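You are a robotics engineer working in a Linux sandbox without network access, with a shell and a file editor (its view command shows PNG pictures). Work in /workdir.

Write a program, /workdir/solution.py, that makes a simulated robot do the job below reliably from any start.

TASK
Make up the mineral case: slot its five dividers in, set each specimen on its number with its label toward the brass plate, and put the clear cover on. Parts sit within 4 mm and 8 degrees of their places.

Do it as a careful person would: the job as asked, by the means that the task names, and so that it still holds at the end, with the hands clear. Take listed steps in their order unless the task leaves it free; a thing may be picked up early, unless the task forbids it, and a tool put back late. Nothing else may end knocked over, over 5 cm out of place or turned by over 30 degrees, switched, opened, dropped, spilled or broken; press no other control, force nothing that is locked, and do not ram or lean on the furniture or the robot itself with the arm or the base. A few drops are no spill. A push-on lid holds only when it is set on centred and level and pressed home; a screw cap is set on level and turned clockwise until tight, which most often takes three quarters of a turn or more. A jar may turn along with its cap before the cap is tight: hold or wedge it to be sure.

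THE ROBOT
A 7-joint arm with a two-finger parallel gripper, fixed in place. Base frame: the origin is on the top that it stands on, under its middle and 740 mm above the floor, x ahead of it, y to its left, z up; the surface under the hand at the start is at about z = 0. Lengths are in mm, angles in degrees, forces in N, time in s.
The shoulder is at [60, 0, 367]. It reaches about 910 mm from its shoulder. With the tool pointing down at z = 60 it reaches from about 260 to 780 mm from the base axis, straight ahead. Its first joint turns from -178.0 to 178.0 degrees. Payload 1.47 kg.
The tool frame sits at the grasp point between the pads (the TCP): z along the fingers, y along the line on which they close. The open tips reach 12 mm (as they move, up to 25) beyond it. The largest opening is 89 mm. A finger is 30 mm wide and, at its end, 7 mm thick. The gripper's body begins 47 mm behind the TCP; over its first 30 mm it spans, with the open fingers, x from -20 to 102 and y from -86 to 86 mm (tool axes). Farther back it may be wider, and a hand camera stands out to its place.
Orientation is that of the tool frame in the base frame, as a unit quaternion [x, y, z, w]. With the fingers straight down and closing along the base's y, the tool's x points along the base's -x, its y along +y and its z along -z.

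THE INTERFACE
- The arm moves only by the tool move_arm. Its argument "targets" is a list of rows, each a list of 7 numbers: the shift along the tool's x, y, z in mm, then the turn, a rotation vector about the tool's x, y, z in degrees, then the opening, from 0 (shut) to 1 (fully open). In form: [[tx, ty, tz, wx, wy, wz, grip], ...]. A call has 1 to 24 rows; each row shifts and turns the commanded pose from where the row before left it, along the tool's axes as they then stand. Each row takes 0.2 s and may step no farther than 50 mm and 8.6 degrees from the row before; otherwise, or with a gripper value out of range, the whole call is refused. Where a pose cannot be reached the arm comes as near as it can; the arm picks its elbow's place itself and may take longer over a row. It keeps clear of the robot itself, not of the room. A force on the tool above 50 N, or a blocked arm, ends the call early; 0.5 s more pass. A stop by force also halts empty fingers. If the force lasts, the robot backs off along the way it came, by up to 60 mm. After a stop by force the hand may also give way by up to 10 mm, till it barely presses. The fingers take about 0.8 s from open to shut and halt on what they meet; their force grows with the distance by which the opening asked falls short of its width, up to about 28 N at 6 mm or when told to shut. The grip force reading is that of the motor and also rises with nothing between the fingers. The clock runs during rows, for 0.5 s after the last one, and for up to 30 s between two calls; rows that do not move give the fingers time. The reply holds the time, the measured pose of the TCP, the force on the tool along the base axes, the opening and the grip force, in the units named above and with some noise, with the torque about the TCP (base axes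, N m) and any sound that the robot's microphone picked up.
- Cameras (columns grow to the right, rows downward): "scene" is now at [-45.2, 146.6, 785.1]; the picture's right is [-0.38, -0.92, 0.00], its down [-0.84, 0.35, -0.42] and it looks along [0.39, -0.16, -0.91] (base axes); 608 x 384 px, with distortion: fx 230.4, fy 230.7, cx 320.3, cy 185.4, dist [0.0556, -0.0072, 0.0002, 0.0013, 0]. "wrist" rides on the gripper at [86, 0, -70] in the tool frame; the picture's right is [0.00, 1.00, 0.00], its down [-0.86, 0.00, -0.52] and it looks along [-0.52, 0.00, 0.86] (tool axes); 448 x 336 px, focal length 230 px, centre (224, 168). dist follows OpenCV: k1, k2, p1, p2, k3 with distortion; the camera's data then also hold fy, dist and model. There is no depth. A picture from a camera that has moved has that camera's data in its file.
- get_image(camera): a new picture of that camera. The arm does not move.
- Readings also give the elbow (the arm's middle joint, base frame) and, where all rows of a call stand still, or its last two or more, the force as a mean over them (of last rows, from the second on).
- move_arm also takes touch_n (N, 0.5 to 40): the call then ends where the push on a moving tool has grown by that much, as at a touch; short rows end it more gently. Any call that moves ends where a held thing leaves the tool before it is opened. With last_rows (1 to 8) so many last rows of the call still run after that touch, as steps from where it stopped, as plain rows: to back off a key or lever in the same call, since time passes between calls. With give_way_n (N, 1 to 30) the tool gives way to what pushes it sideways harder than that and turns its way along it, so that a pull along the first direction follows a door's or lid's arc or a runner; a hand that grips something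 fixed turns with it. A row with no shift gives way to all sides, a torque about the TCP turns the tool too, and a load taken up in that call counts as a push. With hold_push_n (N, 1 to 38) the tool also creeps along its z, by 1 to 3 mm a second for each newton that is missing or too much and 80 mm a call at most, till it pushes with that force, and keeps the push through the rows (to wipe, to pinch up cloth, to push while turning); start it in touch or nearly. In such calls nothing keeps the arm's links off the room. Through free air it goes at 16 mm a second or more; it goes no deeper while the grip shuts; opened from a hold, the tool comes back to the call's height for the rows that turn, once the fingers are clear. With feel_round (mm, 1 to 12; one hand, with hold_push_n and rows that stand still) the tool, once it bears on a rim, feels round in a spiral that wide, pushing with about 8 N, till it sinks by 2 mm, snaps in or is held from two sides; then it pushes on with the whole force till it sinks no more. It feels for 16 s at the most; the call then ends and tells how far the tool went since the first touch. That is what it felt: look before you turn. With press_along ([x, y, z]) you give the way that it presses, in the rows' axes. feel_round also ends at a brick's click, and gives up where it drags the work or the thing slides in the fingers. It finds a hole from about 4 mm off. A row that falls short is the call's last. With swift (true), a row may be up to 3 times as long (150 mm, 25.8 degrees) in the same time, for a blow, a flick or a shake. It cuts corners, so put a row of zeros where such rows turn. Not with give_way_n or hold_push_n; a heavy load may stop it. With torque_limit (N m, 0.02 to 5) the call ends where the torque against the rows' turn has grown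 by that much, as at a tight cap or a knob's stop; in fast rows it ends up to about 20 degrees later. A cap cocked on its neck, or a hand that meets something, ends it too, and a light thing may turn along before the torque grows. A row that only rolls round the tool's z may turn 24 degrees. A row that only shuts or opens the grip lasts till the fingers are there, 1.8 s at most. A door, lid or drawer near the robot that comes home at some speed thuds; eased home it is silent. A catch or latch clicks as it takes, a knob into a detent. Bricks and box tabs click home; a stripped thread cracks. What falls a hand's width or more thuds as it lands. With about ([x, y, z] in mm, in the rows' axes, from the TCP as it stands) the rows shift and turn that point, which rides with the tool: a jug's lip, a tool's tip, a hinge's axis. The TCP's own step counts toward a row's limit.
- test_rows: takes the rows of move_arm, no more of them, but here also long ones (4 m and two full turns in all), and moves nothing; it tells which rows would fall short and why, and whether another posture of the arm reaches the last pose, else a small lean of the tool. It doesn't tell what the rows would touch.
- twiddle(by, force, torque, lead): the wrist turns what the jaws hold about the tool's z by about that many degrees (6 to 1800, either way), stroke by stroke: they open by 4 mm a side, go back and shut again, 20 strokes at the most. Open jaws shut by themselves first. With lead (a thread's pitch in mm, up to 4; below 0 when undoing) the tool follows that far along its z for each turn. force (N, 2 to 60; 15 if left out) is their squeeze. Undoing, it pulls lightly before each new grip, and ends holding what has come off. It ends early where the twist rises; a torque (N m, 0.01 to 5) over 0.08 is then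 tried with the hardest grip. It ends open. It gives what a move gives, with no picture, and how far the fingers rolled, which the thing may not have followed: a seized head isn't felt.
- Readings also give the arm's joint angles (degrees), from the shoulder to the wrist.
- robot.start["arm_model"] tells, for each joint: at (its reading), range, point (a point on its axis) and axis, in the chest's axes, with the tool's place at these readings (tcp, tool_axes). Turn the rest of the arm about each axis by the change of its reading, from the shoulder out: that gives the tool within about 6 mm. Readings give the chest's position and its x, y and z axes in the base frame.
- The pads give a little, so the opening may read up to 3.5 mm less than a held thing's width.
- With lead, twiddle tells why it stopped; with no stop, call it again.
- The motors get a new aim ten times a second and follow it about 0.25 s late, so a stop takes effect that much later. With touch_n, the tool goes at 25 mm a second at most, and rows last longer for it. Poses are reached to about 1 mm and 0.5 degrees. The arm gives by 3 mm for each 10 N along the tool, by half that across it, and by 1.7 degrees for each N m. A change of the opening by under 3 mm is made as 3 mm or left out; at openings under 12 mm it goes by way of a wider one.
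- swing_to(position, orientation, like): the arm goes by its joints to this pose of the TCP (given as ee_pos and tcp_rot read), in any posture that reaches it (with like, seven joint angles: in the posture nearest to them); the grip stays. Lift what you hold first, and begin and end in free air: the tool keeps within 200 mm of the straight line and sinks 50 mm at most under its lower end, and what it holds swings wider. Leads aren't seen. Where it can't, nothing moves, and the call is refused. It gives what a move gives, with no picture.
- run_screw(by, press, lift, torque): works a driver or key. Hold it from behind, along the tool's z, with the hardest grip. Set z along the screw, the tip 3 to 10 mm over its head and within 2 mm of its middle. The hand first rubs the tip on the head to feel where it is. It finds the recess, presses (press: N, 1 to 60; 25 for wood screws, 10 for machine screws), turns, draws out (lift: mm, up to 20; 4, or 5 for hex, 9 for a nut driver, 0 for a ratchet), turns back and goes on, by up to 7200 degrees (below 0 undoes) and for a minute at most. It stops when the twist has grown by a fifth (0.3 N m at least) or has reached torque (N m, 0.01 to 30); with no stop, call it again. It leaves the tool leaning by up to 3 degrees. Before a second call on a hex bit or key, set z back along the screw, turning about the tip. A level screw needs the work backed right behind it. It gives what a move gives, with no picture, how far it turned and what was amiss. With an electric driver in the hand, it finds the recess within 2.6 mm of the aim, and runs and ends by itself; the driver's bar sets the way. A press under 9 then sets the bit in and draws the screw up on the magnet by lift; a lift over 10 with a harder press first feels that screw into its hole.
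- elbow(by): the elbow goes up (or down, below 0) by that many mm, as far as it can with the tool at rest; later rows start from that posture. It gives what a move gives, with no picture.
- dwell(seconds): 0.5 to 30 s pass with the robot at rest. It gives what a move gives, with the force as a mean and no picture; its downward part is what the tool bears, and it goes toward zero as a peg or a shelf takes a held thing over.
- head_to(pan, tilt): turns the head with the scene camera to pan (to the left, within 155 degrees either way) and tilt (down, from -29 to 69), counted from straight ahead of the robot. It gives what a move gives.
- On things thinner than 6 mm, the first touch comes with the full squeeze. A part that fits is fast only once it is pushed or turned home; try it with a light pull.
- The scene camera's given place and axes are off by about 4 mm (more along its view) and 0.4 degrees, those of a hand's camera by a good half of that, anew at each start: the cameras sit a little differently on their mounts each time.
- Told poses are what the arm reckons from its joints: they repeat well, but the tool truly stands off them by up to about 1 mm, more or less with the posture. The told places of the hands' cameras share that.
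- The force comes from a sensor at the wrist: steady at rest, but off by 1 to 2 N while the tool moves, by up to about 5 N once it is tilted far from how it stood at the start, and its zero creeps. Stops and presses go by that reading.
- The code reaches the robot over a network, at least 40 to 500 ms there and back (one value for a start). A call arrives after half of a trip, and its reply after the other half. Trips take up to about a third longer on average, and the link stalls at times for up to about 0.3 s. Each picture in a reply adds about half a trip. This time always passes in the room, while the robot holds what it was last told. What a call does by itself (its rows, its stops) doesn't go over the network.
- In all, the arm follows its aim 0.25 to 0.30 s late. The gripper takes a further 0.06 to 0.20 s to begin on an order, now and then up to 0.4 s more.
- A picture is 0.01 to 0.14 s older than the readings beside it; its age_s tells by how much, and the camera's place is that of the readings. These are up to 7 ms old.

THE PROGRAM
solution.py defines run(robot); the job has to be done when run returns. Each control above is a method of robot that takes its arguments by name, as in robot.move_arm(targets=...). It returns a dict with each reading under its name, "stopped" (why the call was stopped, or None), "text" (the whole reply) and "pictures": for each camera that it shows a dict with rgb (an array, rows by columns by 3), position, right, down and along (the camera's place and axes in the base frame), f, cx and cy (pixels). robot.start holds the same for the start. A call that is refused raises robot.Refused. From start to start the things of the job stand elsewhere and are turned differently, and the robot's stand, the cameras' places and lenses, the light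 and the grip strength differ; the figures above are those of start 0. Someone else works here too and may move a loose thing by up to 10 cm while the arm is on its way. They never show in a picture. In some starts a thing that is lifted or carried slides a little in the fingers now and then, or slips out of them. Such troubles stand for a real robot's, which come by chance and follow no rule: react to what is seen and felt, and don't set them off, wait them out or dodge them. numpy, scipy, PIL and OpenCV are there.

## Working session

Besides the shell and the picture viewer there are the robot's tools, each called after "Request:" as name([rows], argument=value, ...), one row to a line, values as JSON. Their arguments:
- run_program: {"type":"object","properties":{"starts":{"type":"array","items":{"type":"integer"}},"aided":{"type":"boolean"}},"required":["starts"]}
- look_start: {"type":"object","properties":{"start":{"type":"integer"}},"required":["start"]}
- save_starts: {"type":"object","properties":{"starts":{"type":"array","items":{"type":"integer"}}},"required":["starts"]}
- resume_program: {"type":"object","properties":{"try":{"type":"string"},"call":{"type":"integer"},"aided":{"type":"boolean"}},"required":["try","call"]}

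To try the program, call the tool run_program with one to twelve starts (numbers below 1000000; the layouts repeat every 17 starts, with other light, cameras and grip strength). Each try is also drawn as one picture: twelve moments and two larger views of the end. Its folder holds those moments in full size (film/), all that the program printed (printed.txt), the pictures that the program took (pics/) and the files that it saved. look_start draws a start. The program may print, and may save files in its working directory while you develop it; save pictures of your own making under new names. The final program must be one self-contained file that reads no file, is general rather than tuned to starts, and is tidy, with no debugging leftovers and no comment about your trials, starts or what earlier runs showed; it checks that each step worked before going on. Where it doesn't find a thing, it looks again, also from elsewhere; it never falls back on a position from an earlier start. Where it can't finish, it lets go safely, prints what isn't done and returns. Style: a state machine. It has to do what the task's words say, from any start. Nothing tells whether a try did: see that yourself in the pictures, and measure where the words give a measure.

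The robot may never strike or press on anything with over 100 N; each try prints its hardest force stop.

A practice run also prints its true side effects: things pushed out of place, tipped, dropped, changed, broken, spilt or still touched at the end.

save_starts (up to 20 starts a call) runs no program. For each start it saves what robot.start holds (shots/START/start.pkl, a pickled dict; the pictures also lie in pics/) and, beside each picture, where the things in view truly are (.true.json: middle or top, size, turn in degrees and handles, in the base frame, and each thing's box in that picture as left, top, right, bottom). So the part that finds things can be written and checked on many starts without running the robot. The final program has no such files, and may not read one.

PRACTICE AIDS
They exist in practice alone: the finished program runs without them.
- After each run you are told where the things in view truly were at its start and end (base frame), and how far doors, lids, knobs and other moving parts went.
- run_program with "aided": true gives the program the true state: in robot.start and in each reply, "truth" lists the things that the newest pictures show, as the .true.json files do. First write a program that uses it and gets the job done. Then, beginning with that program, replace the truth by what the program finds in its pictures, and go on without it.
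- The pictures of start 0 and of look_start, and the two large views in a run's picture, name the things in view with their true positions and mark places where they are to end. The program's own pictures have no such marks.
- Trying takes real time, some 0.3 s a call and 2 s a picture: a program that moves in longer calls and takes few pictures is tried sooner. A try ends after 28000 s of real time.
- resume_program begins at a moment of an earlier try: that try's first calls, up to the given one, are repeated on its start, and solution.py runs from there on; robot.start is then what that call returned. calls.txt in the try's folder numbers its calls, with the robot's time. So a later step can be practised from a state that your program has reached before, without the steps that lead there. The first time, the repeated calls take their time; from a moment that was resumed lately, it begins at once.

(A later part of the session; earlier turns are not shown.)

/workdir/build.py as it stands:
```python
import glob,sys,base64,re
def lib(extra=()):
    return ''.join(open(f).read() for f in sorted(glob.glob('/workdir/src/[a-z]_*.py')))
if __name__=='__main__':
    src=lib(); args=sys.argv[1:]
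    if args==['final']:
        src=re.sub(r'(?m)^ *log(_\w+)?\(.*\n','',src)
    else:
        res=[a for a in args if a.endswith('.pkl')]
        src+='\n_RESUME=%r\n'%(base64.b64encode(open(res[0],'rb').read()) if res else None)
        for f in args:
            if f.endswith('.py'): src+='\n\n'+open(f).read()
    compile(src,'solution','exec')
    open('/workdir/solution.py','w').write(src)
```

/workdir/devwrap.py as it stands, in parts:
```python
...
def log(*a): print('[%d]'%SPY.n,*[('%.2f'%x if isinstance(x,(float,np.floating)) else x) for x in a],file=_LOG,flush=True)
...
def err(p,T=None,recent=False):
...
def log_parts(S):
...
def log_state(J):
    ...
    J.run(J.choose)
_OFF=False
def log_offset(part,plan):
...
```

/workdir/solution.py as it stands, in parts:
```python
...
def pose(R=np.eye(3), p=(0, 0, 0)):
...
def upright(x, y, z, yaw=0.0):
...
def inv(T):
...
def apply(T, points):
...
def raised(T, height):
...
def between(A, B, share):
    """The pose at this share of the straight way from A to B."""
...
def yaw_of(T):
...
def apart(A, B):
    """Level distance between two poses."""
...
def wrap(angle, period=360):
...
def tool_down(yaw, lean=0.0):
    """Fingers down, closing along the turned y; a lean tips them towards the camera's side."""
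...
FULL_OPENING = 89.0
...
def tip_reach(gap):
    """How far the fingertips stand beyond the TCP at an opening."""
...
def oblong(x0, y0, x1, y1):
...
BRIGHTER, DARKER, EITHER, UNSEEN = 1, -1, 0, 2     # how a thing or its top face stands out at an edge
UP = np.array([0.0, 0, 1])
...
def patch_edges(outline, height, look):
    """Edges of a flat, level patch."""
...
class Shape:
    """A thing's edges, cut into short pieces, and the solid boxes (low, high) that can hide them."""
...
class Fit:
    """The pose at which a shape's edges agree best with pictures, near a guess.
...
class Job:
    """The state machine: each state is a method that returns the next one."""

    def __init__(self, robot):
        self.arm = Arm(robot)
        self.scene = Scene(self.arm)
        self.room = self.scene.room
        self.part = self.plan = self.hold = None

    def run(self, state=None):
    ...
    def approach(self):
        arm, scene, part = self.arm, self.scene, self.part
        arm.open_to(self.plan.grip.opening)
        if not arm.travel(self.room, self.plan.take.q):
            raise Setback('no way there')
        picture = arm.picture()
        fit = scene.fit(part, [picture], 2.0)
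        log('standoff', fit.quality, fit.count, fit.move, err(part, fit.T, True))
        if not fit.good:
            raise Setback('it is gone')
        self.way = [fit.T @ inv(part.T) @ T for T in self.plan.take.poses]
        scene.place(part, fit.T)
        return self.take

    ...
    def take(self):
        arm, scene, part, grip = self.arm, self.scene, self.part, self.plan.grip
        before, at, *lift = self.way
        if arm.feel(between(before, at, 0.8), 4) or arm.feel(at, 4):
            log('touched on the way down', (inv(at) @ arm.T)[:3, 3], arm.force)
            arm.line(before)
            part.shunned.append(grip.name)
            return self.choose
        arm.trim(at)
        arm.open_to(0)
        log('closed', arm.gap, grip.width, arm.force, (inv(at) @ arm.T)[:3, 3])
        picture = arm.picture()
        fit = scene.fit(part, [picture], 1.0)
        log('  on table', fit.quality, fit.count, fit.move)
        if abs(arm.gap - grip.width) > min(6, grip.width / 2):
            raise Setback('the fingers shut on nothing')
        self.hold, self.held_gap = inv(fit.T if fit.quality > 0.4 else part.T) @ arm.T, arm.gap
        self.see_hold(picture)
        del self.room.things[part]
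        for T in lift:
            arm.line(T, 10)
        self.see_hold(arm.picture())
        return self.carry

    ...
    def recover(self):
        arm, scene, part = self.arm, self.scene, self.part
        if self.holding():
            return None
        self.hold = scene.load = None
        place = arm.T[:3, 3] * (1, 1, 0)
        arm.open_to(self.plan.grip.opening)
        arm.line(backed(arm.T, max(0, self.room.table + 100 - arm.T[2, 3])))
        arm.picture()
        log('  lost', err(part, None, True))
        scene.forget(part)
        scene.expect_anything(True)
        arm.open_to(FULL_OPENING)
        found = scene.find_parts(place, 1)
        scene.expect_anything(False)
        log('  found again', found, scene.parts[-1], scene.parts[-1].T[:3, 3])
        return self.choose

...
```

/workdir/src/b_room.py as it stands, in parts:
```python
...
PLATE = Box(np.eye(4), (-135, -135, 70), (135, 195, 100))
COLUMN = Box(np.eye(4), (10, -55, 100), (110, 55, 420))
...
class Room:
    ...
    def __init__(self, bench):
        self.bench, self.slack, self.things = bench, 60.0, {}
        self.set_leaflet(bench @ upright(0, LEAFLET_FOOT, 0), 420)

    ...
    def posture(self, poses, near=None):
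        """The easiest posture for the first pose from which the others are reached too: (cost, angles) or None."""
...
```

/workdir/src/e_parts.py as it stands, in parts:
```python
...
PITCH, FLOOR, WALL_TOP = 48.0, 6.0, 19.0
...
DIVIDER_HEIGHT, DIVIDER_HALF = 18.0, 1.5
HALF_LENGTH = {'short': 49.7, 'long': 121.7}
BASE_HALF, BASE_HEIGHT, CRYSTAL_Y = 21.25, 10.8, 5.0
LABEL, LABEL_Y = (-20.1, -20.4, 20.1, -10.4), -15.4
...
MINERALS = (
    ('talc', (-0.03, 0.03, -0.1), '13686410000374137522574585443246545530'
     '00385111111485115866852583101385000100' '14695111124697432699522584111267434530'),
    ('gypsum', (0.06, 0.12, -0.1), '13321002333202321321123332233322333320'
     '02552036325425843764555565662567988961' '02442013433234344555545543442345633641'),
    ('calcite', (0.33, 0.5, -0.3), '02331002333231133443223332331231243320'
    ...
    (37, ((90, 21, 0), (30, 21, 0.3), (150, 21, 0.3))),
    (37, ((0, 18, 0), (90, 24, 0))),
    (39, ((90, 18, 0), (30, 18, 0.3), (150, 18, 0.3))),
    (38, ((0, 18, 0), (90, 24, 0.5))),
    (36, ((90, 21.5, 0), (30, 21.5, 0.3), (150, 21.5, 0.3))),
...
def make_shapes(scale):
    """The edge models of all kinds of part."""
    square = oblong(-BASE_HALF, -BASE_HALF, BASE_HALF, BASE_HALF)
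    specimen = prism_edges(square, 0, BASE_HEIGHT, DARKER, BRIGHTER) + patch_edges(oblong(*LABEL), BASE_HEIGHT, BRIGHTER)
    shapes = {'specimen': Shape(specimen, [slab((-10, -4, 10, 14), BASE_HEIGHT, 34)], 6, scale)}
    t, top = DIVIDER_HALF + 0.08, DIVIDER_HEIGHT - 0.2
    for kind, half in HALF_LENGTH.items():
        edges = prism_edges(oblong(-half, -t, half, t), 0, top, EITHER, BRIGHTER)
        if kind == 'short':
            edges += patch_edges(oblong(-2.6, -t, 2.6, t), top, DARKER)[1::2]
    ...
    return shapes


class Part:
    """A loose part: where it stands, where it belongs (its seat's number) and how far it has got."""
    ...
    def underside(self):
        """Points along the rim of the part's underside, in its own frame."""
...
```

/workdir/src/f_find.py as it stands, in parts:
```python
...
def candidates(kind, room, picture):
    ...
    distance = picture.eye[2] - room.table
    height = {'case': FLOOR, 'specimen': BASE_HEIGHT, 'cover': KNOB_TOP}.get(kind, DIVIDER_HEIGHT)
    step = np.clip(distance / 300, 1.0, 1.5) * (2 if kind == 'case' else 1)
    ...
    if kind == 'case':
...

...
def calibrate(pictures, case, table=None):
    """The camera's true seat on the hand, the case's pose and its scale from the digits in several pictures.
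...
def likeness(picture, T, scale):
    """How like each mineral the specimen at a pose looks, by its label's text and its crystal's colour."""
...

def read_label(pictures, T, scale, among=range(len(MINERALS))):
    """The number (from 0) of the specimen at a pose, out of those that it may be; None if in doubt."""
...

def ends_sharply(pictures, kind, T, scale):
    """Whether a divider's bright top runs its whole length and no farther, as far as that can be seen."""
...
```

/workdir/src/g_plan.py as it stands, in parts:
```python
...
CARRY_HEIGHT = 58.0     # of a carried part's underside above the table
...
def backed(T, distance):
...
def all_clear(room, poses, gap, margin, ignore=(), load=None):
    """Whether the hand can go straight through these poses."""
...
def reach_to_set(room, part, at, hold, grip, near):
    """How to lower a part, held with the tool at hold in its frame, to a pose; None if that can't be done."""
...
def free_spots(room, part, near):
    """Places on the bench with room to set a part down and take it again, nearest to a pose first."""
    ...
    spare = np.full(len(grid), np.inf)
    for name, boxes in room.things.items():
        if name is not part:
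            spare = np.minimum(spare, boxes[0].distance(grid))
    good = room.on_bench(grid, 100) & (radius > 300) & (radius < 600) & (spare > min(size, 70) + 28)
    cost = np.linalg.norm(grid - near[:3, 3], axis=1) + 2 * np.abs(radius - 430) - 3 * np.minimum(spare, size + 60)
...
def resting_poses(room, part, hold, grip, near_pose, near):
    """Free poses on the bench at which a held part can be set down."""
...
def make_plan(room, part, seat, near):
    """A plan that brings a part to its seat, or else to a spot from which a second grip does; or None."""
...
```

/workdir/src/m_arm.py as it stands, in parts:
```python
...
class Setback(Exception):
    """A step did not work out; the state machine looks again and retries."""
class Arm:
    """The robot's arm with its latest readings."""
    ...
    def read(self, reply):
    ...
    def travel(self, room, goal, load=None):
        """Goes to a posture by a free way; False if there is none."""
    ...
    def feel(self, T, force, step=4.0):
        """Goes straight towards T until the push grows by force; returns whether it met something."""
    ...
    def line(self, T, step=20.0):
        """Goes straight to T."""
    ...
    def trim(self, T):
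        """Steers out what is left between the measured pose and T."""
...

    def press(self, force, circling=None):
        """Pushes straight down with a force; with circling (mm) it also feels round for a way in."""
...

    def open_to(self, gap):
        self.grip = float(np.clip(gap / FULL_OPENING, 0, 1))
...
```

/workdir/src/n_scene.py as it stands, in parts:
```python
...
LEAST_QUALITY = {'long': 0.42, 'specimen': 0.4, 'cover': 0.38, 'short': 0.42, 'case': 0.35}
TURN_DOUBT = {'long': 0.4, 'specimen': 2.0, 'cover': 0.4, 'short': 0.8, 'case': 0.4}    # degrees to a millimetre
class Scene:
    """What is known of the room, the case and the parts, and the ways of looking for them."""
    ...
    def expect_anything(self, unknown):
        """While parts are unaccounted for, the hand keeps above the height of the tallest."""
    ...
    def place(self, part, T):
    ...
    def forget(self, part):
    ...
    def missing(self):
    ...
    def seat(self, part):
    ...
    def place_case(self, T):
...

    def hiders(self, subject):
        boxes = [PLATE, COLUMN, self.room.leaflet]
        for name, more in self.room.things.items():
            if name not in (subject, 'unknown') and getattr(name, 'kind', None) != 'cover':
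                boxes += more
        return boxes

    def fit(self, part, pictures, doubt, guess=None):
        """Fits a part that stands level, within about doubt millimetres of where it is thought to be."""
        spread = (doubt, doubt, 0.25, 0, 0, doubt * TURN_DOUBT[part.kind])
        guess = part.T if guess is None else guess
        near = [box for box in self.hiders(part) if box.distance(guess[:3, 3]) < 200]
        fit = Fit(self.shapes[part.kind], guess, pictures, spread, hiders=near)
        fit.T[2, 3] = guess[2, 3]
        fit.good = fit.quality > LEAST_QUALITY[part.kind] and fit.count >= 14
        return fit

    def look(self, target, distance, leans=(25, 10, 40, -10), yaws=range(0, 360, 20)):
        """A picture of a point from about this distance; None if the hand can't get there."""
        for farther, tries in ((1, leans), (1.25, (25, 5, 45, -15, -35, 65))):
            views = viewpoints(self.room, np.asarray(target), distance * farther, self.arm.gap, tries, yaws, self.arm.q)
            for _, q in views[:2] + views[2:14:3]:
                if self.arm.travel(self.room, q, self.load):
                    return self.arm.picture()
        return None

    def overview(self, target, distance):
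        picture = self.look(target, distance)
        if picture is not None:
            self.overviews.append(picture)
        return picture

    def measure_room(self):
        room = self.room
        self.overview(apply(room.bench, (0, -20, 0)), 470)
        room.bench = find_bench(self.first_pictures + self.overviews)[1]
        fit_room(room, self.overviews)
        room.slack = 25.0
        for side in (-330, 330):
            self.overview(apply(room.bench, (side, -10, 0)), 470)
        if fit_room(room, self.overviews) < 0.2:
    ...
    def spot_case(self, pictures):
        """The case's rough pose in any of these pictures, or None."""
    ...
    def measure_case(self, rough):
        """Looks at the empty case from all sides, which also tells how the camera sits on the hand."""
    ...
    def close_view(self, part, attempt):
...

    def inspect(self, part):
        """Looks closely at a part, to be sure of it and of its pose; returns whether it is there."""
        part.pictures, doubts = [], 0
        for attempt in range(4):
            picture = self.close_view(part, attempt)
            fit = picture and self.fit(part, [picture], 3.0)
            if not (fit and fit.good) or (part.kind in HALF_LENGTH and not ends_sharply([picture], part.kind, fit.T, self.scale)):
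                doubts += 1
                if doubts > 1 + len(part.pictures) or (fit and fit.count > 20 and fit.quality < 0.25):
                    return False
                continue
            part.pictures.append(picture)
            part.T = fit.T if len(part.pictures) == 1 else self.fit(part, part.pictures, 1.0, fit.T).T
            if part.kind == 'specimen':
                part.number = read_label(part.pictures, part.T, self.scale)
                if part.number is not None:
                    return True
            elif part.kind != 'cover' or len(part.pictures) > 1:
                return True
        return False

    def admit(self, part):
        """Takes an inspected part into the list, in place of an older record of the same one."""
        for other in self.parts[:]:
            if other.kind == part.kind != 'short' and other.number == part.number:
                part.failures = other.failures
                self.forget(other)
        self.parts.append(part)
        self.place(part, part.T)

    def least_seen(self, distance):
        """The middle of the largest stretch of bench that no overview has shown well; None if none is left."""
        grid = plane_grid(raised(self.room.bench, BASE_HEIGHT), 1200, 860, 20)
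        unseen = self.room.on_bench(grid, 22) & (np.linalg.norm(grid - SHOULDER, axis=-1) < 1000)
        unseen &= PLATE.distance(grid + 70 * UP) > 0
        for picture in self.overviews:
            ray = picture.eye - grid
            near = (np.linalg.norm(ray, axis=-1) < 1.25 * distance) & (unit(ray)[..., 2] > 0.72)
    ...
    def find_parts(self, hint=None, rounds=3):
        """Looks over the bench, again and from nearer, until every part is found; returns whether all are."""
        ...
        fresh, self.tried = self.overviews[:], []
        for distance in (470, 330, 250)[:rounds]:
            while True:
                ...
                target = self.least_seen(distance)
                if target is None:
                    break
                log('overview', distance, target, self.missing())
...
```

```bash
cd /workdir && python3 - <<'E'
import re
def sub(f,a,b,n=1):
    s=open(f).read(); assert s.count(a)>=1,(f,a); open(f,'w').write(s.replace(a,b) if n==0 else s.replace(a,b,n))
s=open('src/f_find.py').read()
a=s.index('def read_label'); b=s.index('def ends_sharply')
s=s[:a]+'''def clear_best(scores):
    """The number (from 0) of the mineral that these likenesses name; None if in doubt."""
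    second, best = np.sort(scores)[-2:]
    return int(np.argmax(scores)) if best > 0.42 and best - second > 0.17 else None


'''+s[b:]
open('src/f_find.py','w').write(s)

sub('src/e_parts.py','''    t, top = DIVIDER_HALF + 0.08''','''    shapes['label'] = Shape(patch_edges(oblong(*LABEL), BASE_HEIGHT, BRIGHTER), shapes['specimen'].solids, 5, scale)
    t, top = DIVIDER_HALF + 0.08''')
sub('src/e_parts.py',"((0, 18, 0), (90, 24, 0))),","((0, 19, 0), (90, 24, 0))),")
sub('src/e_parts.py',"((0, 18, 0), (90, 24, 0.5))),","((0, 17.5, 0), (90, 22, 2))),")
sub('src/b_room.py',"self.bench, self.slack, self.things = bench, 60.0, {}","self.bench, self.slack, self.things = bench, 60.0, {}\n        self.stands = []        # where dividers were found, each between its low pegs")
sub('src/g_plan.py','''    for name, boxes in room.things.items():
        if name is not part:
            spare = np.minimum(spare, boxes[0].distance(grid))
''','''    for box in [boxes[0] for name, boxes in room.things.items() if name is not part] + room.stands:
        spare = np.minimum(spare, box.distance(grid))
''')

s=open('src/n_scene.py').read()
a=s.index('    def inspect'); b=s.index('    def least_seen')
s=s[:a]+'''    def inspect(self, part):
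        """Looks closely at a part, to be sure of it and of its pose; returns whether it is there."""
        part.pictures, doubts, scores = [], 0, 0
        for attempt in range(4):
            picture = self.close_view(part, attempt)
            fit = picture and self.fit(part, [picture], 3.0)
            if not (fit and fit.good) or (part.kind in HALF_LENGTH and not ends_sharply([picture], part.kind, fit.T, self.scale)):
                doubts += 1
                if doubts > 1 + len(part.pictures) or (fit and fit.count > 20 and fit.quality < 0.25):
                    return False
                continue
            part.pictures.append(picture)
            part.T = fit.T if len(part.pictures) == 1 else self.fit(part, part.pictures, 1.0, fit.T).T
            if part.kind == 'specimen':
                seen = likeness(picture, fit.T, self.scale)
                part.number, scores = clear_best(seen), scores + seen
                if part.number is not None:
                    return True
            elif part.kind != 'cover' or len(part.pictures) > 1:
                return True
        unclaimed = set(range(len(MINERALS))) - {other.number for other in self.parts if other.kind == 'specimen'}
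        if part.kind == 'specimen' and len(part.pictures) > 2 and len(unclaimed) == 1:
            part.number = unclaimed.pop()
            return scores[part.number] >= scores.max() - 0.2
        return False

    def admit(self, part):
        """Takes an inspected part into the list, in place of an older record of the same one."""
        for other in self.parts[:]:
            if other.kind == part.kind != 'short' and other.number == part.number:
                self.forget(other)
        self.parts.append(part)
        self.place(part, part.T)
        if part.kind in HALF_LENGTH:
            self.room.stands += part.boxes()

'''+s[b:]
a=s.index('    def hiders'); b=s.index('    def look(')
s=s[:a]+'''    def hiders(self, subject):
        boxes = [PLATE, COLUMN, self.room.leaflet]
        for name, more in self.room.things.items():
            if name not in (subject, 'unknown') and getattr(name, 'kind', None) != 'cover':
                boxes += more
        return boxes

    def fit(self, part, pictures, doubt, guess=None):
        """Fits a part that stands level, within about doubt millimetres of where it is thought to be."""
        spread = (doubt, doubt, 0.25, 0, 0, doubt * TURN_DOUBT[part.kind])
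        guess = part.T if guess is None else guess
        near = [box for box in self.hiders(part) if box.distance(guess[:3, 3]) < 200]
        fit = Fit(self.shapes[part.kind], guess, pictures, spread, hiders=near)
        fit.T[2, 3] = guess[2, 3]
        fit.good = fit.quality > LEAST_QUALITY[part.kind] and fit.count >= 14
        return fit

    def follow_case(self, picture, in_hand=()):
        """Corrects the case's pose by a picture; returns False if the picture shows that it is not there."""
        for doubt in (1.0, 4.0):
            fit = Fit(self.shapes['case'], self.case, [picture], (doubt, doubt, 0.4, 0, 0, 0.3 * doubt),
                      hiders=self.hiders('case') + list(in_hand))
            log('  case', doubt, fit.quality, fit.count, fit.move, fit.doubt, 'err', err_case(fit.T))
            if fit.count < 16:
                return True
            if fit.quality > 0.42:
                fit.T[2, 3] = self.case[2, 3]
                self.place_case(fit.T)
                return True
        return False

    def find_case(self):
        """Looks for the case around where it was; returns whether it is found."""
        for distance in (300, 400, 480):
            picture = self.look(apply(self.case, (0, 0, FLOOR)), distance)
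            rough = picture and self.spot_case([picture])
            if rough is not None:
                self.place_case(rough)
                picture = self.look(apply(self.case, (0, 0, FLOOR)), 220)
                if picture is not None and self.follow_case(picture):
                    return True
        return False

    def in_seat(self, part, picture):
        """Whether a picture shows a part in its seat; None if it doesn't show enough of the seat."""
        shape = self.shapes['label' if part.kind == 'specimen' else part.kind]
        fit = Fit(shape, self.seat(part), [picture], (1.0, 1.0, 0.3, 0, 0, TURN_DOUBT[part.kind]), hiders=self.hiders(part))
        named = clear_best(likeness(picture, fit.T, self.scale)) if part.kind == 'specimen' else None
        log('  seat', part, fit.quality, fit.count, fit.move, named, 'err', err(part, self.seat(part), True))
        if fit.count < 10:
            return None
        return fit.quality > 0.3 and np.abs(fit.move[:2]).max() < 3.3 and named in (None, part.number)

'''+s[b:]
open('src/n_scene.py','w').write(s)

s=open('src/m_arm.py').read()
a=s.index('    def press'); b=s.index('    def open_to')
s=s[:a]+s[b:]
open('src/m_arm.py','w').write(s)
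E
cat > src/p_job.py <<'E'


# ---------------------------------------------------------------- the job

ORDER = ('short', 'long', 'specimen', 'cover')
ENTRY = {'short': 16.0, 'long': 21.0, 'specimen': 21.5, 'cover': 19.0}      # heights over a seat that are still free
HOME = {'short': 2.0, 'long': 2.0, 'specimen': 6.0, 'cover': 3.0}           # ... and at which a part is in
NUDGES = ((0, 0), (0, 0), (1.2, 0), (-1.2, 0), (0, 1.2), (0, -1.2), (2.3, 0), (-2.3, 0),
          (1.3, 1.3), (-1.3, -1.3), (1.3, -1.3), (-1.3, 1.3), (0, 2.4), (0, -2.4), (3.5, 0), (-3.5, 0))
SWAY = {'short': (0.5, 0.4, 0.5, 0.5, 0.6, 0.4), 'long': (0.5, 0.4, 0.5, 0.5, 0.5, 0.4),
        'specimen': (0.5, 0.5, 0.5, 1.0, 1.0, 1.0), 'cover': (0.5, 0.5, 0.5, 0.5, 0.5, 0.5)}
SLIDE = {'short': (3, 0.4, 3, 0.5, 5, 0.5), 'long': (3, 0.4, 3, 0.5, 4, 0.5),
         'specimen': (3, 0.7, 3, 2, 7, 3), 'cover': (3, 0.7, 3, 1, 5, 4)}
MOST_SETBACKS = 6


class Job:
    """The state machine: each state is a method that returns the next one."""

    def __init__(self, robot):
        self.arm = Arm(robot)
        self.scene = Scene(self.arm)
        self.room = self.scene.room
        self.part = self.plan = self.hold = self.hint = None
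        self.setbacks = 0

    def run(self, state=None):
        state = state or self.survey_room
        while state is not None:
            log('STATE', state.__name__, self.part or '')
            try:
                state = state()
            except Setback as setback:
                log('SETBACK', setback, self.arm.T[:3, 3])
                self.setbacks += 1
                state = self.recover if self.setbacks <= MOST_SETBACKS else None

    def survey_room(self):
        self.scene.measure_room()
        return self.survey_case

    def survey_case(self):
        self.scene.measure_case(self.scene.spot_case(self.scene.overviews))
        log('cal', self.arm.mount[:3, 3], self.scene.case[:3, 3], yaw_of(self.scene.case), '%.4f' % self.scene.scale)
        return self.survey_parts

    def survey_parts(self):
        self.scene.find_parts()
        self.scene.expect_anything(False)
        return self.feel_table

    def feel_table(self):
        arm, room = self.arm, self.room
        arm.open_to(18)
        for spot in free_spots(room, Part('specimen', None), self.scene.case)[:4]:
            options = []
            for yaw in range(0, 360, 45):
                T = pose(tool_down(yaw), spot + tip_reach(arm.gap) * UP)
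                if all_clear(room, [raised(T, 60), raised(T, 12)], arm.gap, 8):
                    best = room.posture([raised(T, 60), T], arm.q)
                    options += [(*best, T)] if best else []
            if options:
                _, q, T = min(options, key=lambda option: option[0])
                if arm.travel(room, q):
                    arm.feel(raised(T, 6), 4) or arm.feel(raised(T, -6), 2.5, 1.0)
                    felt = arm.T[2, 3] - tip_reach(arm.gap)
                    log('felt', felt, 'seen', room.table, arm.force, arm.gap)
                    arm.line(raised(T, 60))
                    if abs(felt - room.table) < 4:
                        self.scene.calibrate(felt)
                        log('cal', self.arm.mount[:3, 3], self.scene.case[:3, 3], yaw_of(self.scene.case), '%.4f' % self.scene.scale)
                        log_parts(self.scene)
                        break
        return self.choose

    def choose(self):
        scene = self.scene
        log_state(self)
        self.part = None
        if scene.missing():
            return None
        waiting = [part for part in scene.parts if not part.seated]
        if not waiting:
            return self.finish
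        kind = min((part.kind for part in waiting), key=ORDER.index)
        waiting = [part for part in waiting if part.kind == kind]
        if kind == 'short':
            slot = min(set(range(4)) - {part.number for part in scene.parts if part.kind == kind and part.seated})
            for part in waiting:
                part.number = slot
        for part in sorted(waiting, key=lambda part: (part.failures, part.number, apart(part.T, scene.seat(part)))):
            plan = make_plan(self.room, part, scene.seat(part), self.arm.q)
            if plan is not None:
                self.part, self.plan = part, plan
                log('plan', part, self.plan.grip.name, self.plan.cost, self.plan.final)
                return self.approach
        log('NO PLAN', [(str(part), part.T[:2, 3]) for part in waiting])
        return None

    def approach(self):
        arm, scene, part = self.arm, self.scene, self.part
        arm.open_to(self.plan.grip.opening)
        if not arm.travel(self.room, self.plan.take.q):
            part.shunned.append(self.plan.grip.name)
            log('no way to the stand-off')
            return self.choose
        picture = arm.picture()
        fit = scene.fit(part, [picture], 2.0)
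        log('  standoff', fit.quality, fit.count, fit.move, 'err', err(part, fit.T, True))
        if not fit.good:
            raise Setback('it is gone')
        self.way = [fit.T @ inv(part.T) @ T for T in self.plan.take.poses]
        scene.place(part, fit.T)
        return self.take

    def take(self):
        arm, scene, part, grip = self.arm, self.scene, self.part, self.plan.grip
        before, at, *lift = self.way
        if arm.feel(between(before, at, 0.8), 4) or arm.feel(at, 4):
            log('  touched on the way down', (inv(at) @ arm.T)[:3, 3], arm.force)
            raise Setback('the fingers met something')
        arm.trim(at)
        fit = scene.fit(part, [arm.picture()], 1.0)
        log('  between', fit.quality, fit.count, fit.move, 'err', err(part, fit.T, True))
        if fit.count >= 6 and fit.quality < 0.25:
            raise Setback('it is not between the fingers')
        arm.open_to(0)
        log('  closed', arm.gap, grip.width, arm.force, (inv(at) @ arm.T)[:3, 3])
        if abs(arm.gap - grip.width) > min(6, grip.width / 2):
            raise Setback('the fingers shut on nothing')
        picture = arm.picture()
        for doubt in (1.0, 4.0):
            fit = scene.fit(part, [picture], doubt)
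            log('  on table', fit.quality, fit.count, fit.move, 'err', err(part, fit.T, True))
            if fit.quality > 0.4:
                part.T = fit.T
                break
        self.hold, self.held_gap = inv(part.T) @ arm.T, arm.gap
        del self.room.things[part]
        for T in lift:
            arm.line(T, 10)
        self.check_hold(arm.picture())
        return self.carry

    def holding(self):
        return self.hold is not None and abs(self.arm.gap - self.held_gap) < min(4.0, self.held_gap / 2)

    def check_hold(self, picture):
        """Makes sure that the part is still in the fingers, and notes it if it has slid there."""
        if not self.holding():
            raise Setback('it has left the fingers')
        part, tool = self.part, self.arm.T
        pinch = tool @ pose(p=(0, 0, tip_reach(self.arm.gap) - 7))
        steady, slid = (Fit(self.scene.shapes[part.kind], tool @ inv(self.hold), [picture], spread[part.kind], pinch,
                            self.scene.hiders(part)) for spread in (SWAY, SLIDE))
        log('  hold', steady.quality, steady.count, steady.move, 'slid', slid.quality, slid.count, slid.move, 'gap', self.arm.gap,
            'err', err(part, tool @ inv(self.hold), True))
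        if slid.quality > max(0.4, steady.quality + 0.15):
            self.hold = inv(slid.T) @ tool
            log('  SLID', err(part, slid.T, True))
        self.scene.load = apply(inv(self.hold), part.underside())

    def goal(self):
        """Where the held part is to go."""
        return self.scene.case @ self.plan.goal if self.plan.final else self.plan.goal

    def carry(self):
        arm, scene, part, grip = self.arm, self.scene, self.part, self.plan.grip
        put = (reach_to_set(self.room, part, self.goal(), self.hold, grip, arm.q)
               or reach_to_set(self.room, part, self.goal(), grip.T, grip, arm.q))
        if put is None or not arm.travel(self.room, put.q, scene.load):
            log('no way to carry', put is None)
            return self.put_aside
        self.hover = put.poses[0][2, 3]
        return self.aim

    def aim(self):
        arm, scene, part = self.arm, self.scene, self.part
        picture = arm.picture()
        self.check_hold(picture)
        in_hand = [] if part.kind == 'cover' else part.boxes(arm.T @ inv(self.hold))
        if self.plan.final and not scene.follow_case(picture, in_hand):
            if not scene.find_case():
                raise Setback('the case is gone')
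            return self.carry
        return self.set_down

    def set_down(self):
        arm, scene, part, plan = self.arm, self.scene, self.part, self.plan
        entry = ENTRY[part.kind]
        for attempt, nudge in enumerate(NUDGES):
            T = self.goal() @ upright(*nudge, 0) @ self.hold
            if attempt == 0:
                arm.line(raised(T, arm.T[2, 3] - T[2, 3]))
            met = arm.feel(raised(T, entry), 4)
            if not met:
                arm.trim(raised(T, entry))
                log_picture(self, 'entry')
                arm.feel(raised(T, -2.5), 4, 2.0)
            short = arm.T[2, 3] - T[2, 3]
            log('  down', nudge, (inv(self.goal()) @ arm.T @ inv(self.hold))[:3, 3], arm.force, arm.torque, arm.gap)
            if not self.holding():
                raise Setback('it has left the fingers')
            if short < HOME[part.kind]:
                return self.let_go
            log_picture(self, 'blocked')
            arm.line(raised(arm.T, max(entry - short, 3) + 12), 10)
            picture = arm.picture()
            self.check_hold(picture)
            if plan.final:
                scene.follow_case(picture, [] if part.kind == 'cover' else part.boxes(arm.T @ inv(self.hold)))
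        arm.line(raised(arm.T, self.hover - arm.T[2, 3]))
        log('it will not go in')
        return self.put_aside

    def put_aside(self):
        """Chooses a free place on the bench for the held part, to take it afresh from there."""
        self.part.failures += 1
        if self.part.failures > 2:
            return None
        self.part.shunned.append(self.plan.grip.name)
        spot = next(resting_poses(self.room, self.part, self.hold, self.plan.grip, self.arm.T, self.arm.q), None)
        if spot is None:
            return None
        self.plan.goal, self.plan.final = spot, False
        return self.carry

    def let_go(self):
        arm, scene, part, plan = self.arm, self.scene, self.part, self.plan
        arm.open_to(plan.grip.release)
        self.hold = scene.load = None
        scene.place(part, self.goal())
        arm.line(raised(arm.T, self.hover - arm.T[2, 3]))
        picture = arm.picture()
        part.seated, part.shunned = plan.final, []
        if plan.final:
            scene.follow_case(picture)
            if scene.in_seat(part, picture) is False:
                log('NOT IN SEAT')
        else:
            fit = scene.fit(part, [picture], 2.0)
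            log('  staged', fit.quality, fit.count, fit.move, 'err', err(part, fit.T, True))
            if not fit.good:
                raise Setback('it does not stand where it was put')
            scene.place(part, fit.T)
        last = all(other.seated for other in scene.parts if other.kind == part.kind)
        return self.review if last and part.kind in ('long', 'specimen') else self.choose

    def review(self):
        scene = self.scene
        for turn in (90, 270):
            picture = scene.look(apply(scene.case, (0, 0, FLOOR)), 230, (25, 12, 38), yaw_of(scene.case) + turn + np.arange(-40, 41, 20))
            if picture is not None:
                scene.follow_case(picture)
                for part in scene.parts:
                    if part.seated:
                        scene.in_seat(part, picture)
        return self.choose

    def recover(self):
        arm, scene, part = self.arm, self.scene, self.part
        if part is None:
            return None
        if self.holding():
            arm.line(raised(arm.T, max(0, self.room.table + CARRY_HEIGHT - (arm.T @ inv(self.hold))[2, 3])))
            return self.carry
        self.hold = scene.load = None
        self.hint = arm.T[:3, 3] * (1, 1, 0)
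        if arm.gap < self.plan.grip.release:
            arm.open_to(self.plan.grip.release)
        arm.line(backed(arm.T, max(0, self.room.table + 100 - arm.T[2, 3])))
        log_picture(self, 'lost')
        scene.forget(part)
        return self.search

    def search(self):
        scene = self.scene
        scene.expect_anything(True)
        self.arm.open_to(FULL_OPENING)
        found = scene.find_parts(self.hint, 0)
        scene.expect_anything(False)
        log('  found again', found, scene.parts[-1], scene.parts[-1].T[:3, 3], err(scene.parts[-1]))
        return self.choose

    def finish(self):
        self.scene.look(self.scene.case[:3, 3], 380)
        log('DONE')
        return None


def run(robot):
    Job(robot).run()
E
python3 - <<'E'
def sub(f,a,b,n=1):
    s=open(f).read(); assert s.count(a)>=1,(f,a); open(f,'w').write(s.replace(a,b) if n==0 else s.replace(a,b,n))
sub('/workdir/src/p_job.py',"                self.part, self.plan = part, plan\n","                self.part, self.plan = part, plan\n                if plan.final:\n                    plan.goal = inv(scene.case) @ plan.goal\n")
sub('/workdir/src/n_scene.py',"for distance in (470, 330, 250)[:rounds]:","for distance in (470, 330, 250)[:max(1, rounds)]:")
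sub('/workdir/src/n_scene.py',"                if target is None:\n","                if target is None or (rounds == 0 and len(self.tried) > 2):\n")
s=open('/workdir/devwrap.py').read()
s=s[:s.index('_OFF=False')]+'''
def err_case(T):
    c=[t for t in SPY.truth if t['name']=='mineral case']
    return np.r_[apply(T,(0,-6,9.5))-c[0]['centre'],wrap(yaw_of(T)-c[0]['yaw'])] if c else None
def log_picture(J,tag):
    J.arm.picture(); log('  '+tag,'err',err(J.part,J.arm.T@inv(J.hold) if J.hold is not None else None,True))
'''
open('/workdir/devwrap.py','w').write(s)
E
python3 build.py devwrap.py && python3 -c "import ast;ast.parse(open('/workdir/solution.py').read())" && python3 -m pyflakes solution.py 2>/dev/null | head
```

```text
(no output)
```

Request:
run_program(starts=[102,103,104,105], aided=true)

```text
start 102: the program ran to its end; ended at 1203 s after 839 calls; force stops 0; side effects: none; picture: runs/017_start102/film.png
truly, at the start (base frame, mm): mineral case middle [224.0, 26.0, 9.0], turned -93.0 degrees; short divider middle [413.0, 94.0, 9.0], turned 0.0 degrees; short divider middle [408.0, 66.0, 9.0], turned -2.0 degrees; short divider middle [414.0, -2.0, 9.0], turned -8.0 degrees; short divider middle [406.0, -115.0, 9.0], turned -3.0 degrees; long divider middle [335.0, 4.0, 9.0], turned -90.0 degrees; gypsum specimen middle [320.0, 374.0, 18.0], turned 73.0 degrees; calcite specimen middle [153.0, -393.0, 17.0], turned -49.0 degrees; fluorite specimen middle [81.0, 297.0, 17.0], turned -156.0 degrees; apatite specimen middle [360.0, 178.0, 18.0], turned 149.0 degrees; feldspar specimen middle [385.0, -179.0, 18.0], turned 42.0 degrees; quartz specimen middle [168.0, 440.0, 19.0], turned -51.0 degrees; topaz specimen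 middle [296.0, 300.0, 19.0], turned -89.0 degrees; corundum specimen middle [403.0, 405.0, 18.0], turned 73.0 degrees; diamond specimen middle [493.0, 291.0, 17.0], turned -119.0 degrees; mineral leaflet middle [578.0, 35.0, 129.0], turned -89.0 degrees
truly, at the end (base frame, mm): mineral case middle [225.0, 27.0, 9.0], turned -93.0 degrees; gypsum specimen middle [258.0, 394.0, 18.0], turned 90.0 degrees; feldspar specimen middle [377.0, -206.0, 18.0], turned 30.0 degrees; quartz specimen middle [137.0, 424.0, 19.0], turned -31.0 degrees; topaz specimen middle [379.0, 275.0, 19.0], turned -60.0 degrees; corundum specimen middle [347.0, 365.0, 18.0], turned 60.0 degrees; diamond specimen middle [445.0, 364.0, 17.0], turned -109.0 degrees; case cover middle [371.0, -326.0, 33.0], turned -2.0 degrees; mineral leaflet middle [578.0, 35.0, 129.0], turned -89.0 degrees

start 103: the program ran to its end; ended at 697 s after 506 calls; force stops 1, the hardest at 222 N; side effects: mineral diamond is still touched; picture: runs/017_start103/film.png
truly, at the start (base frame, mm): mineral case middle [257.0, -208.0, 2.0], turned -89.0 degrees; short divider middle [420.0, -83.0, 2.0], turned -15.0 degrees; short divider middle [432.0, -183.0, 2.0], turned 1.0 degrees; short divider middle [424.0, -261.0, 2.0], turned -2.0 degrees; short divider middle [435.0, -303.0, 2.0], turned 1.0 degrees; long divider middle [355.0, -215.0, 2.0], turned -89.0 degrees; talc specimen middle [168.0, -421.0, 11.0], turned -14.0 degrees; gypsum specimen middle [371.0, 131.0, 11.0], turned 92.0 degrees; calcite specimen middle [173.0, -570.0, 10.0], turned -110.0 degrees; fluorite specimen middle [341.0, 322.0, 10.0], turned 69.0 degrees; apatite specimen middle [200.0,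 17.0, 11.0], turned 176.0 degrees; feldspar specimen middle [393.0, -376.0, 11.0], turned 83.0 degrees; quartz specimen middle [382.0, 25.0, 12.0], turned 62.0 degrees; topaz specimen middle [416.0, 238.0, 12.0], turned 140.0 degrees; corundum specimen middle [300.0, 1.0, 11.0], turned -78.0 degrees; diamond specimen middle [517.0, 71.0, 9.0], turned -5.0 degrees
truly, at the end (base frame, mm): mineral case middle [267.0, -206.0, 2.0], turned -85.0 degrees; short divider middle [266.0, -134.0, 8.0], turned 5.0 degrees; short divider middle [270.0, -181.0, 8.0], turned 5.0 degrees; short divider middle [275.0, -229.0, 8.0], turned 5.0 degrees; short divider middle [279.0, -277.0, 8.0], turned 5.0 degrees; long divider middle [273.0, -205.0, 8.0], turned -85.0 degrees; talc specimen middle [287.0, -109.0, 17.0], turned -85.0 degrees; gypsum specimen middle [291.0, -156.0, 17.0], turned -85.0 degrees; calcite specimen middle [296.0, -204.0, 16.0], turned -85.0 degrees; fluorite specimen middle [302.0, -251.0, 16.0], turned -85.0 degrees; apatite specimen middle [306.0, -300.0, 17.0], turned -85.0 degrees; feldspar specimen middle [240.0, -112.0, 17.0], turned -85.0 degrees; quartz specimen middle [244.0, -160.0, 18.0], turned -85.0 degrees; topaz specimen middle [248.0, -207.0, 18.0], turned -85.0 degrees; corundum specimen middle [254.0, -255.0, 17.0], turned -85.0 degrees; diamond specimen middle [192.0, -430.0, 66.0], turned 120.0 degrees

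start 104: the program ran to its end; ended at 99 s after 47 calls; force stops 1, the hardest at 67 N; side effects: hardness set leaflet is still touched; picture: runs/017_start104/film.png
truly, at the start (base frame, mm): mineral case middle [211.0, 354.0, 8.0], turned -86.0 degrees; short divider middle [390.0, 343.0, 8.0], turned 1.0 degrees; short divider middle [400.0, 399.0, 8.0], turned 7.0 degrees; short divider middle [403.0, 290.0, 8.0], turned -1.0 degrees; short divider middle [410.0, 202.0, 8.0], turned -4.0 degrees; long divider middle [309.0, 343.0, 8.0], turned -91.0 degrees; talc specimen middle [374.0, 143.0, 17.0], turned -90.0 degrees; gypsum specimen middle [503.0, 551.0, 17.0], turned -13.0 degrees; calcite specimen middle [253.0, -93.0, 16.0], turned 178.0 degrees; fluorite specimen middle [251.0, 544.0, 16.0], turned -149.0 degrees; apatite specimen middle [85.0, 740.0, 17.0], turned -131.0 degrees; feldspar specimen middle [171.0, 118.0, 17.0], turned -77.0 degrees; quartz specimen middle [233.0, 638.0, 18.0], turned -7.0 degrees; topaz specimen middle [326.0, 666.0, 18.0], turned -56.0 degrees; corundum specimen middle [187.0, 783.0, 17.0], turned -84.0 degrees; diamond specimen middle [407.0, 484.0, 16.0], turned -170.0 degrees
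truly, at the end (base frame, mm): mineral case middle [211.0, 354.0, 8.0], turned -86.0 degrees; short divider middle [390.0, 343.0, 8.0], turned 1.0 degrees; short divider middle [401.0, 434.0, 5.0], turned -29.0 degrees; short divider middle [403.0, 290.0, 8.0], turned -1.0 degrees; short divider middle [410.0, 202.0, 8.0], turned -4.0 degrees; long divider middle [309.0, 343.0, 8.0], turned -91.0 degrees; talc specimen middle [374.0, 143.0, 17.0], turned -90.0 degrees; gypsum specimen middle [503.0, 551.0, 17.0], turned -13.0 degrees; calcite specimen middle [253.0, -93.0, 16.0], turned 178.0 degrees; fluorite specimen middle [251.0, 544.0, 16.0], turned -149.0 degrees; apatite specimen middle [85.0, 740.0, 17.0], turned -131.0 degrees; feldspar specimen middle [171.0, 118.0, 17.0], turned -77.0 degrees; quartz specimen middle [233.0, 638.0, 18.0], turned -7.0 degrees; topaz specimen middle [326.0, 666.0, 18.0], turned -56.0 degrees; corundum specimen middle [187.0, 783.0, 17.0], turned -84.0 degrees; diamond specimen middle [407.0, 484.0, 16.0], turned -170.0 degrees

start 105: the program ran to its end; ended at 992 s after 694 calls; force stops 0; side effects: mineral corundum is still touched; picture: runs/017_start105/film.png
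truly, at the start (base frame, mm): mineral case middle [267.0, 138.0, 3.0], turned -101.0 degrees; short divider middle [433.0, 280.0, 3.0], turned -42.0 degrees; short divider middle [445.0, 91.0, 3.0], turned -14.0 degrees; short divider middle [481.0, 157.0, 3.0], turned -26.0 degrees; short divider middle [425.0, -63.0, 3.0], turned -13.0 degrees; long divider middle [367.0, 111.0, 3.0], turned -102.0 degrees; talc specimen middle [323.0, -94.0, 12.0], turned 119.0 degrees; gypsum specimen middle [507.0, 583.0, 12.0], turned 155.0 degrees; fluorite specimen middle [543.0, 292.0, 10.0], turned 113.0 degrees; apatite specimen middle [271.0, 384.0, 12.0], turned -4.0 degrees; feldspar specimen middle [249.0, -57.0, 12.0], turned -116.0 degrees; quartz specimen middle [165.0, 349.0, 13.0], turned -11.0 degrees; topaz specimen middle [349.0, 457.0, 12.0], turned 95.0 degrees; corundum specimen middle [522.0, 217.0, 11.0], turned 19.0 degrees; diamond specimen middle [492.0, 429.0, 10.0], turned 105.0 degrees; case cover middle [369.0, -297.0, 26.0], turned -113.0 degrees
truly, at the end (base frame, mm): mineral case middle [267.0, 139.0, 3.0], turned -101.0 degrees; short divider middle [287.0, 208.0, 8.0], turned -11.0 degrees; short divider middle [278.0, 161.0, 8.0], turned -11.0 degrees; short divider middle [268.0, 114.0, 8.0], turned -11.0 degrees; short divider middle [259.0, 67.0, 8.0], turned -11.0 degrees; long divider middle [273.0, 138.0, 8.0], turned -101.0 degrees; talc specimen middle [315.0, 227.0, 18.0], turned -102.0 degrees; gypsum specimen middle [305.0, 181.0, 18.0], turned -101.0 degrees; calcite specimen middle [296.0, 133.0, 16.0], turned -101.0 degrees; fluorite specimen middle [286.0, 87.0, 16.0], turned -101.0 degrees; apatite specimen middle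 [279.0, 39.0, 18.0], turned -101.0 degrees; quartz specimen middle [260.0, 189.0, 19.0], turned -101.0 degrees; topaz specimen middle [251.0, 143.0, 18.0], turned -101.0 degrees; corundum specimen middle [281.0, 141.0, 103.0], turned 93.0 degrees; diamond specimen middle [345.0, 374.0, 10.0], turned 30.0 degrees; case cover middle [369.0, -297.0, 26.0], turned -113.0 degrees
```

```bash
cd /workdir && for s in 104; do echo == $s; cut -c1-180 runs/017_start$s/log.txt | tail -20; tail -8 runs/017_start$s/trace.txt | cut -c1-260; done; echo == 103; grep -v STATE runs/017_start103/log.txt | tail -32 | cut -c1-200;  tail -8 runs/017_start103/trace.txt | cut -c1-260; grep -n "stopped" runs/017_start103/trace.txt | grep -v "changed by" | cut -c1-260
```

```text
== 104
[0] STATE survey_room 
[7] STATE survey_case 
[15] cal [ 1.1  2.1 -2.5] [216.8 354.9  -1.1] -86.11 1.0023
[15] STATE survey_parts 
[40] rejected specimen [169.1 117.9  -1.1]
[44] rejected specimen [428.1 264.7  -1.1]
[47] SETBACK the force on the tool passed its limit at 67 N (the readings are from after the stop); the commanded pose is now the measured one [527.3  96.1 116.5]
[47] STATE recover 
40 get_image taken
41 swing_to 90.3 [114.6, 712.5, 94.7] q [74, 59, 10, 72, 21, 39, -77] F [0.3, -0.1, 0.3] [0.01, 0.04, 0.0] gap 88.8 0.0  
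42 get_image taken
43 swing_to 93.7 [475.1, 271.1, 94.5] q [21, 41, 9, 98, 7, 64, -156] F [0.0, -0.1, 0.0] [0.0, 0.01, 0.0] gap 88.8 0.1  
44 get_image taken
45 swing_to 95.5 [446.1, 299.2, 116.6] q [23, 37, 11, 101, 8, 64, -152] F [0.2, -0.3, 0.2] [0.03, 0.02, -0.02] gap 88.8 0.1  
46 swing_to 97.5 [480.9, 163.7, 113.6] q [4, 28, 10, 119, 20, 50, -142] F [0.2, -0.2, 0.1] [0.04, 0.02, -0.01] gap 88.8 0.1  
47 swing_to 98.7 [527.3, 96.1, 116.5] q [-6, 30, 10, 115, 23, 51, -137] F [-3.0, -1.1, 2.2] [0.05, -0.12, 0.04] gap 88.8 0.1 the force on the tool passed its limit at 67 N (the readings are from after the stop); the 
== 103
[433] SETBACK the force on the tool passed its limit at 222 N (the readings are from after the stop); the commanded pose is now the measured one [ 413.6 -124.3   34.4]
[436]   lost err [  82.4  313.8    0.7 -171.1    0.     0. ]
[441]   found again True specimen 10 (diamond) [ 433.5 -242.4   -7.3] [-0.5  0.6  0.7 -0.   0.   0. ]
[441] plan specimen 10 (diamond) ((0, 5.0), 0, 0, 19.7) 2.70 True
[444]   standoff 0.65 54 [ 0.4  0.1  0.2 -0.  -0.   0.1] err [-0.9  0.6  0.7  0.1  0.   0. ]
[450]   between 0.60 37 [-0.1 -0.3  0.2  0.   0.  -0.4] err [-0.7  0.8  0.7 -0.3  0.   0. ]
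[451]   closed 23.10 23 [-0.2 -0.1 -0.1] [-0.2 -0.3 -0.2]
[452]   on table 0.68 28 [ 0.1 -0.7 -0.2  0.  -0.   0.2] err [-0.8  1.3  0.7  0.3  0.   0. ]
[454]   hold 0.78 28 [-0.1  0.1  0.1  0.  -1.7  0.1] slid 0.78 28 [ 0.1  0.2 -0.1  0.2 -2.5  0.2] gap 23.10 err [-0.9  1.  -0.4  1.   0.6  0. ]
[454] no way to carry True
[456]   hold 0.68 28 [-0.3  0.3  0.2 -0.4 -1.   0.2] slid 0.68 28 [-0.3  0.3  0.4 -0.  -1.3  0.3] gap 23.10 err [0.6 1.1 0.5 1.2 0.1 0. ]
[462]   entry err [-0.1  1.4  0.1  1.   0.5  0. ]
[463]   down (0, 0) [-0.  -0.4 -0.2] [-0.4  0.   0.4] [ 0. -0.  0.] 23.10
[466]   staged 0.70 54 [ 0.3 -0.1  0.1 -0.   0.  -0.7] err [-0.4  1.4  0.7  0.3  0.   0. ]
[466] plan specimen 10 (diamond) ((0, 5.0), 0, 0, 19.7) 1.75 True
[469]   standoff 0.71 54 [-0.2 -0.1  0.1 -0.   0.   0.1] err [-0.3  1.2  0.7  0.4  0.   0. ]
[475]   between 0.79 37 [-0.1 -0.4 -0.3  0.  -0.  -0.1] err [0.1 1.4 0.7 0.3 0.  0. ]
[476]   closed 23.60 23 [-0.3 -0.3  0.3] [-0.  -0.1  0.5]
[477]   on table 0.74 28 [-0.  -0.2 -0.1  0.  -0.   0.1] err [-0.1  1.3 -0.3  0.6  0.   0. ]
[479]   hold 0.67 28 [-0.   0.3  0.5 -0.4 -1.2 -0.1] slid 0.67 28 [ 0.2  0.4  0.7  0.1 -2.6 -0.1] gap 23.60 err [0.1 1.3 0.4 0.6 0.2 0. ]
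[479] no way to carry True
[481]   hold 0.69 28 [ 0.1  0.2  0.5 -0.5 -1.5 -0.3] slid 0.68 28 [ 0.4  0.2  0.4 -0.4 -2.8 -0.5] gap 23.60 err [0.2 0.9 0.8 0.1 0.1 0. ]
[487]   entry err [ 0.3  1.4 -0.1  0.1  0.1  0. ]
[488]   down (0, 0) [ 0.  -0.6  0.1] [-0.4 -0.1  0.3] [ 0.1 -0.   0. ] 23.60
[491]   staged 0.72 54 [ 0.5 -0.1  0.1 -0.   0.  -0.7] err [0.3 1.1 0.7 0.3 0.  0. ]
[491] plan specimen 10 (diamond) ((0, 5.0), 0, 0, 19.7) 1.77 True
[494]   standoff 0.70 54 [-0.6  0.2 -0.  -0.   0.  -0. ] err [0.4 0.5 0.7 0.3 0.  0. ]
[500]   between 0.80 37 [ 0.2 -0.2 -0.2  0.  -0.  -0. ] err [0.4 0.8 0.7 0.3 0.  0. ]
[501]   closed 23.10 23 [-0.2 -0.4  0. ] [-0.1  0.6 -0.7]
[502]   on table 0.72 28 [ 0.2  0.7 -0.2  0.  -0.   0.3] err [-0.4  1.3 -0.3  0.6  0.   0. ]
[504]   hold 0.68 28 [ 0.2 -0.3  0.4 -0.1 -1.4 -0.2] slid 0.68 28 [ 0.6 -0.2  0.3 -0.1 -2.8 -0.4] gap 23.10 err [0.  1.4 0.4 0.1 0.2 0. ]
[504] no way to carry True
497 move_arm 690.4 [187.5, -431.0, 37.6] q [-70, 32, -2, 131, 4, 17, -16] F [-0.3, -0.2, 0.2] [0.04, -0.04, 0.01] gap 37.2 0.1  
498 move_arm 691.3 [189.2, -430.7, 36.7] q [-70, 32, -2, 131, 4, 17, -16] F [-0.2, -0.3, 0.0] [0.06, -0.04, 0.02] gap 37.2 0.1  
499 move_arm 692.2 [187.2, -431.3, 38.1] q [-70, 32, -2, 131, 4, 17, -16] F [-0.2, -0.4, -0.1] [0.08, -0.03, 0.02] gap 37.2 0.0  
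500 get_image taken
501 move_arm 693.9 [187.4, -431.2, 38.0] q [-70, 32, -2, 131, 4, 17, -16] F [-0.2, -0.4, 0.0] [0.08, -0.04, 0.02] gap 23.1 27.5  
502 get_image taken
503 move_arm 696.1 [187.8, -431.1, 94.7] q [-69, 22, -4, 133, 3, 25, -15] F [-0.2, -0.1, -0.3] [0.02, -0.03, 0.02] gap 23.1 27.9  
504 get_image taken
```

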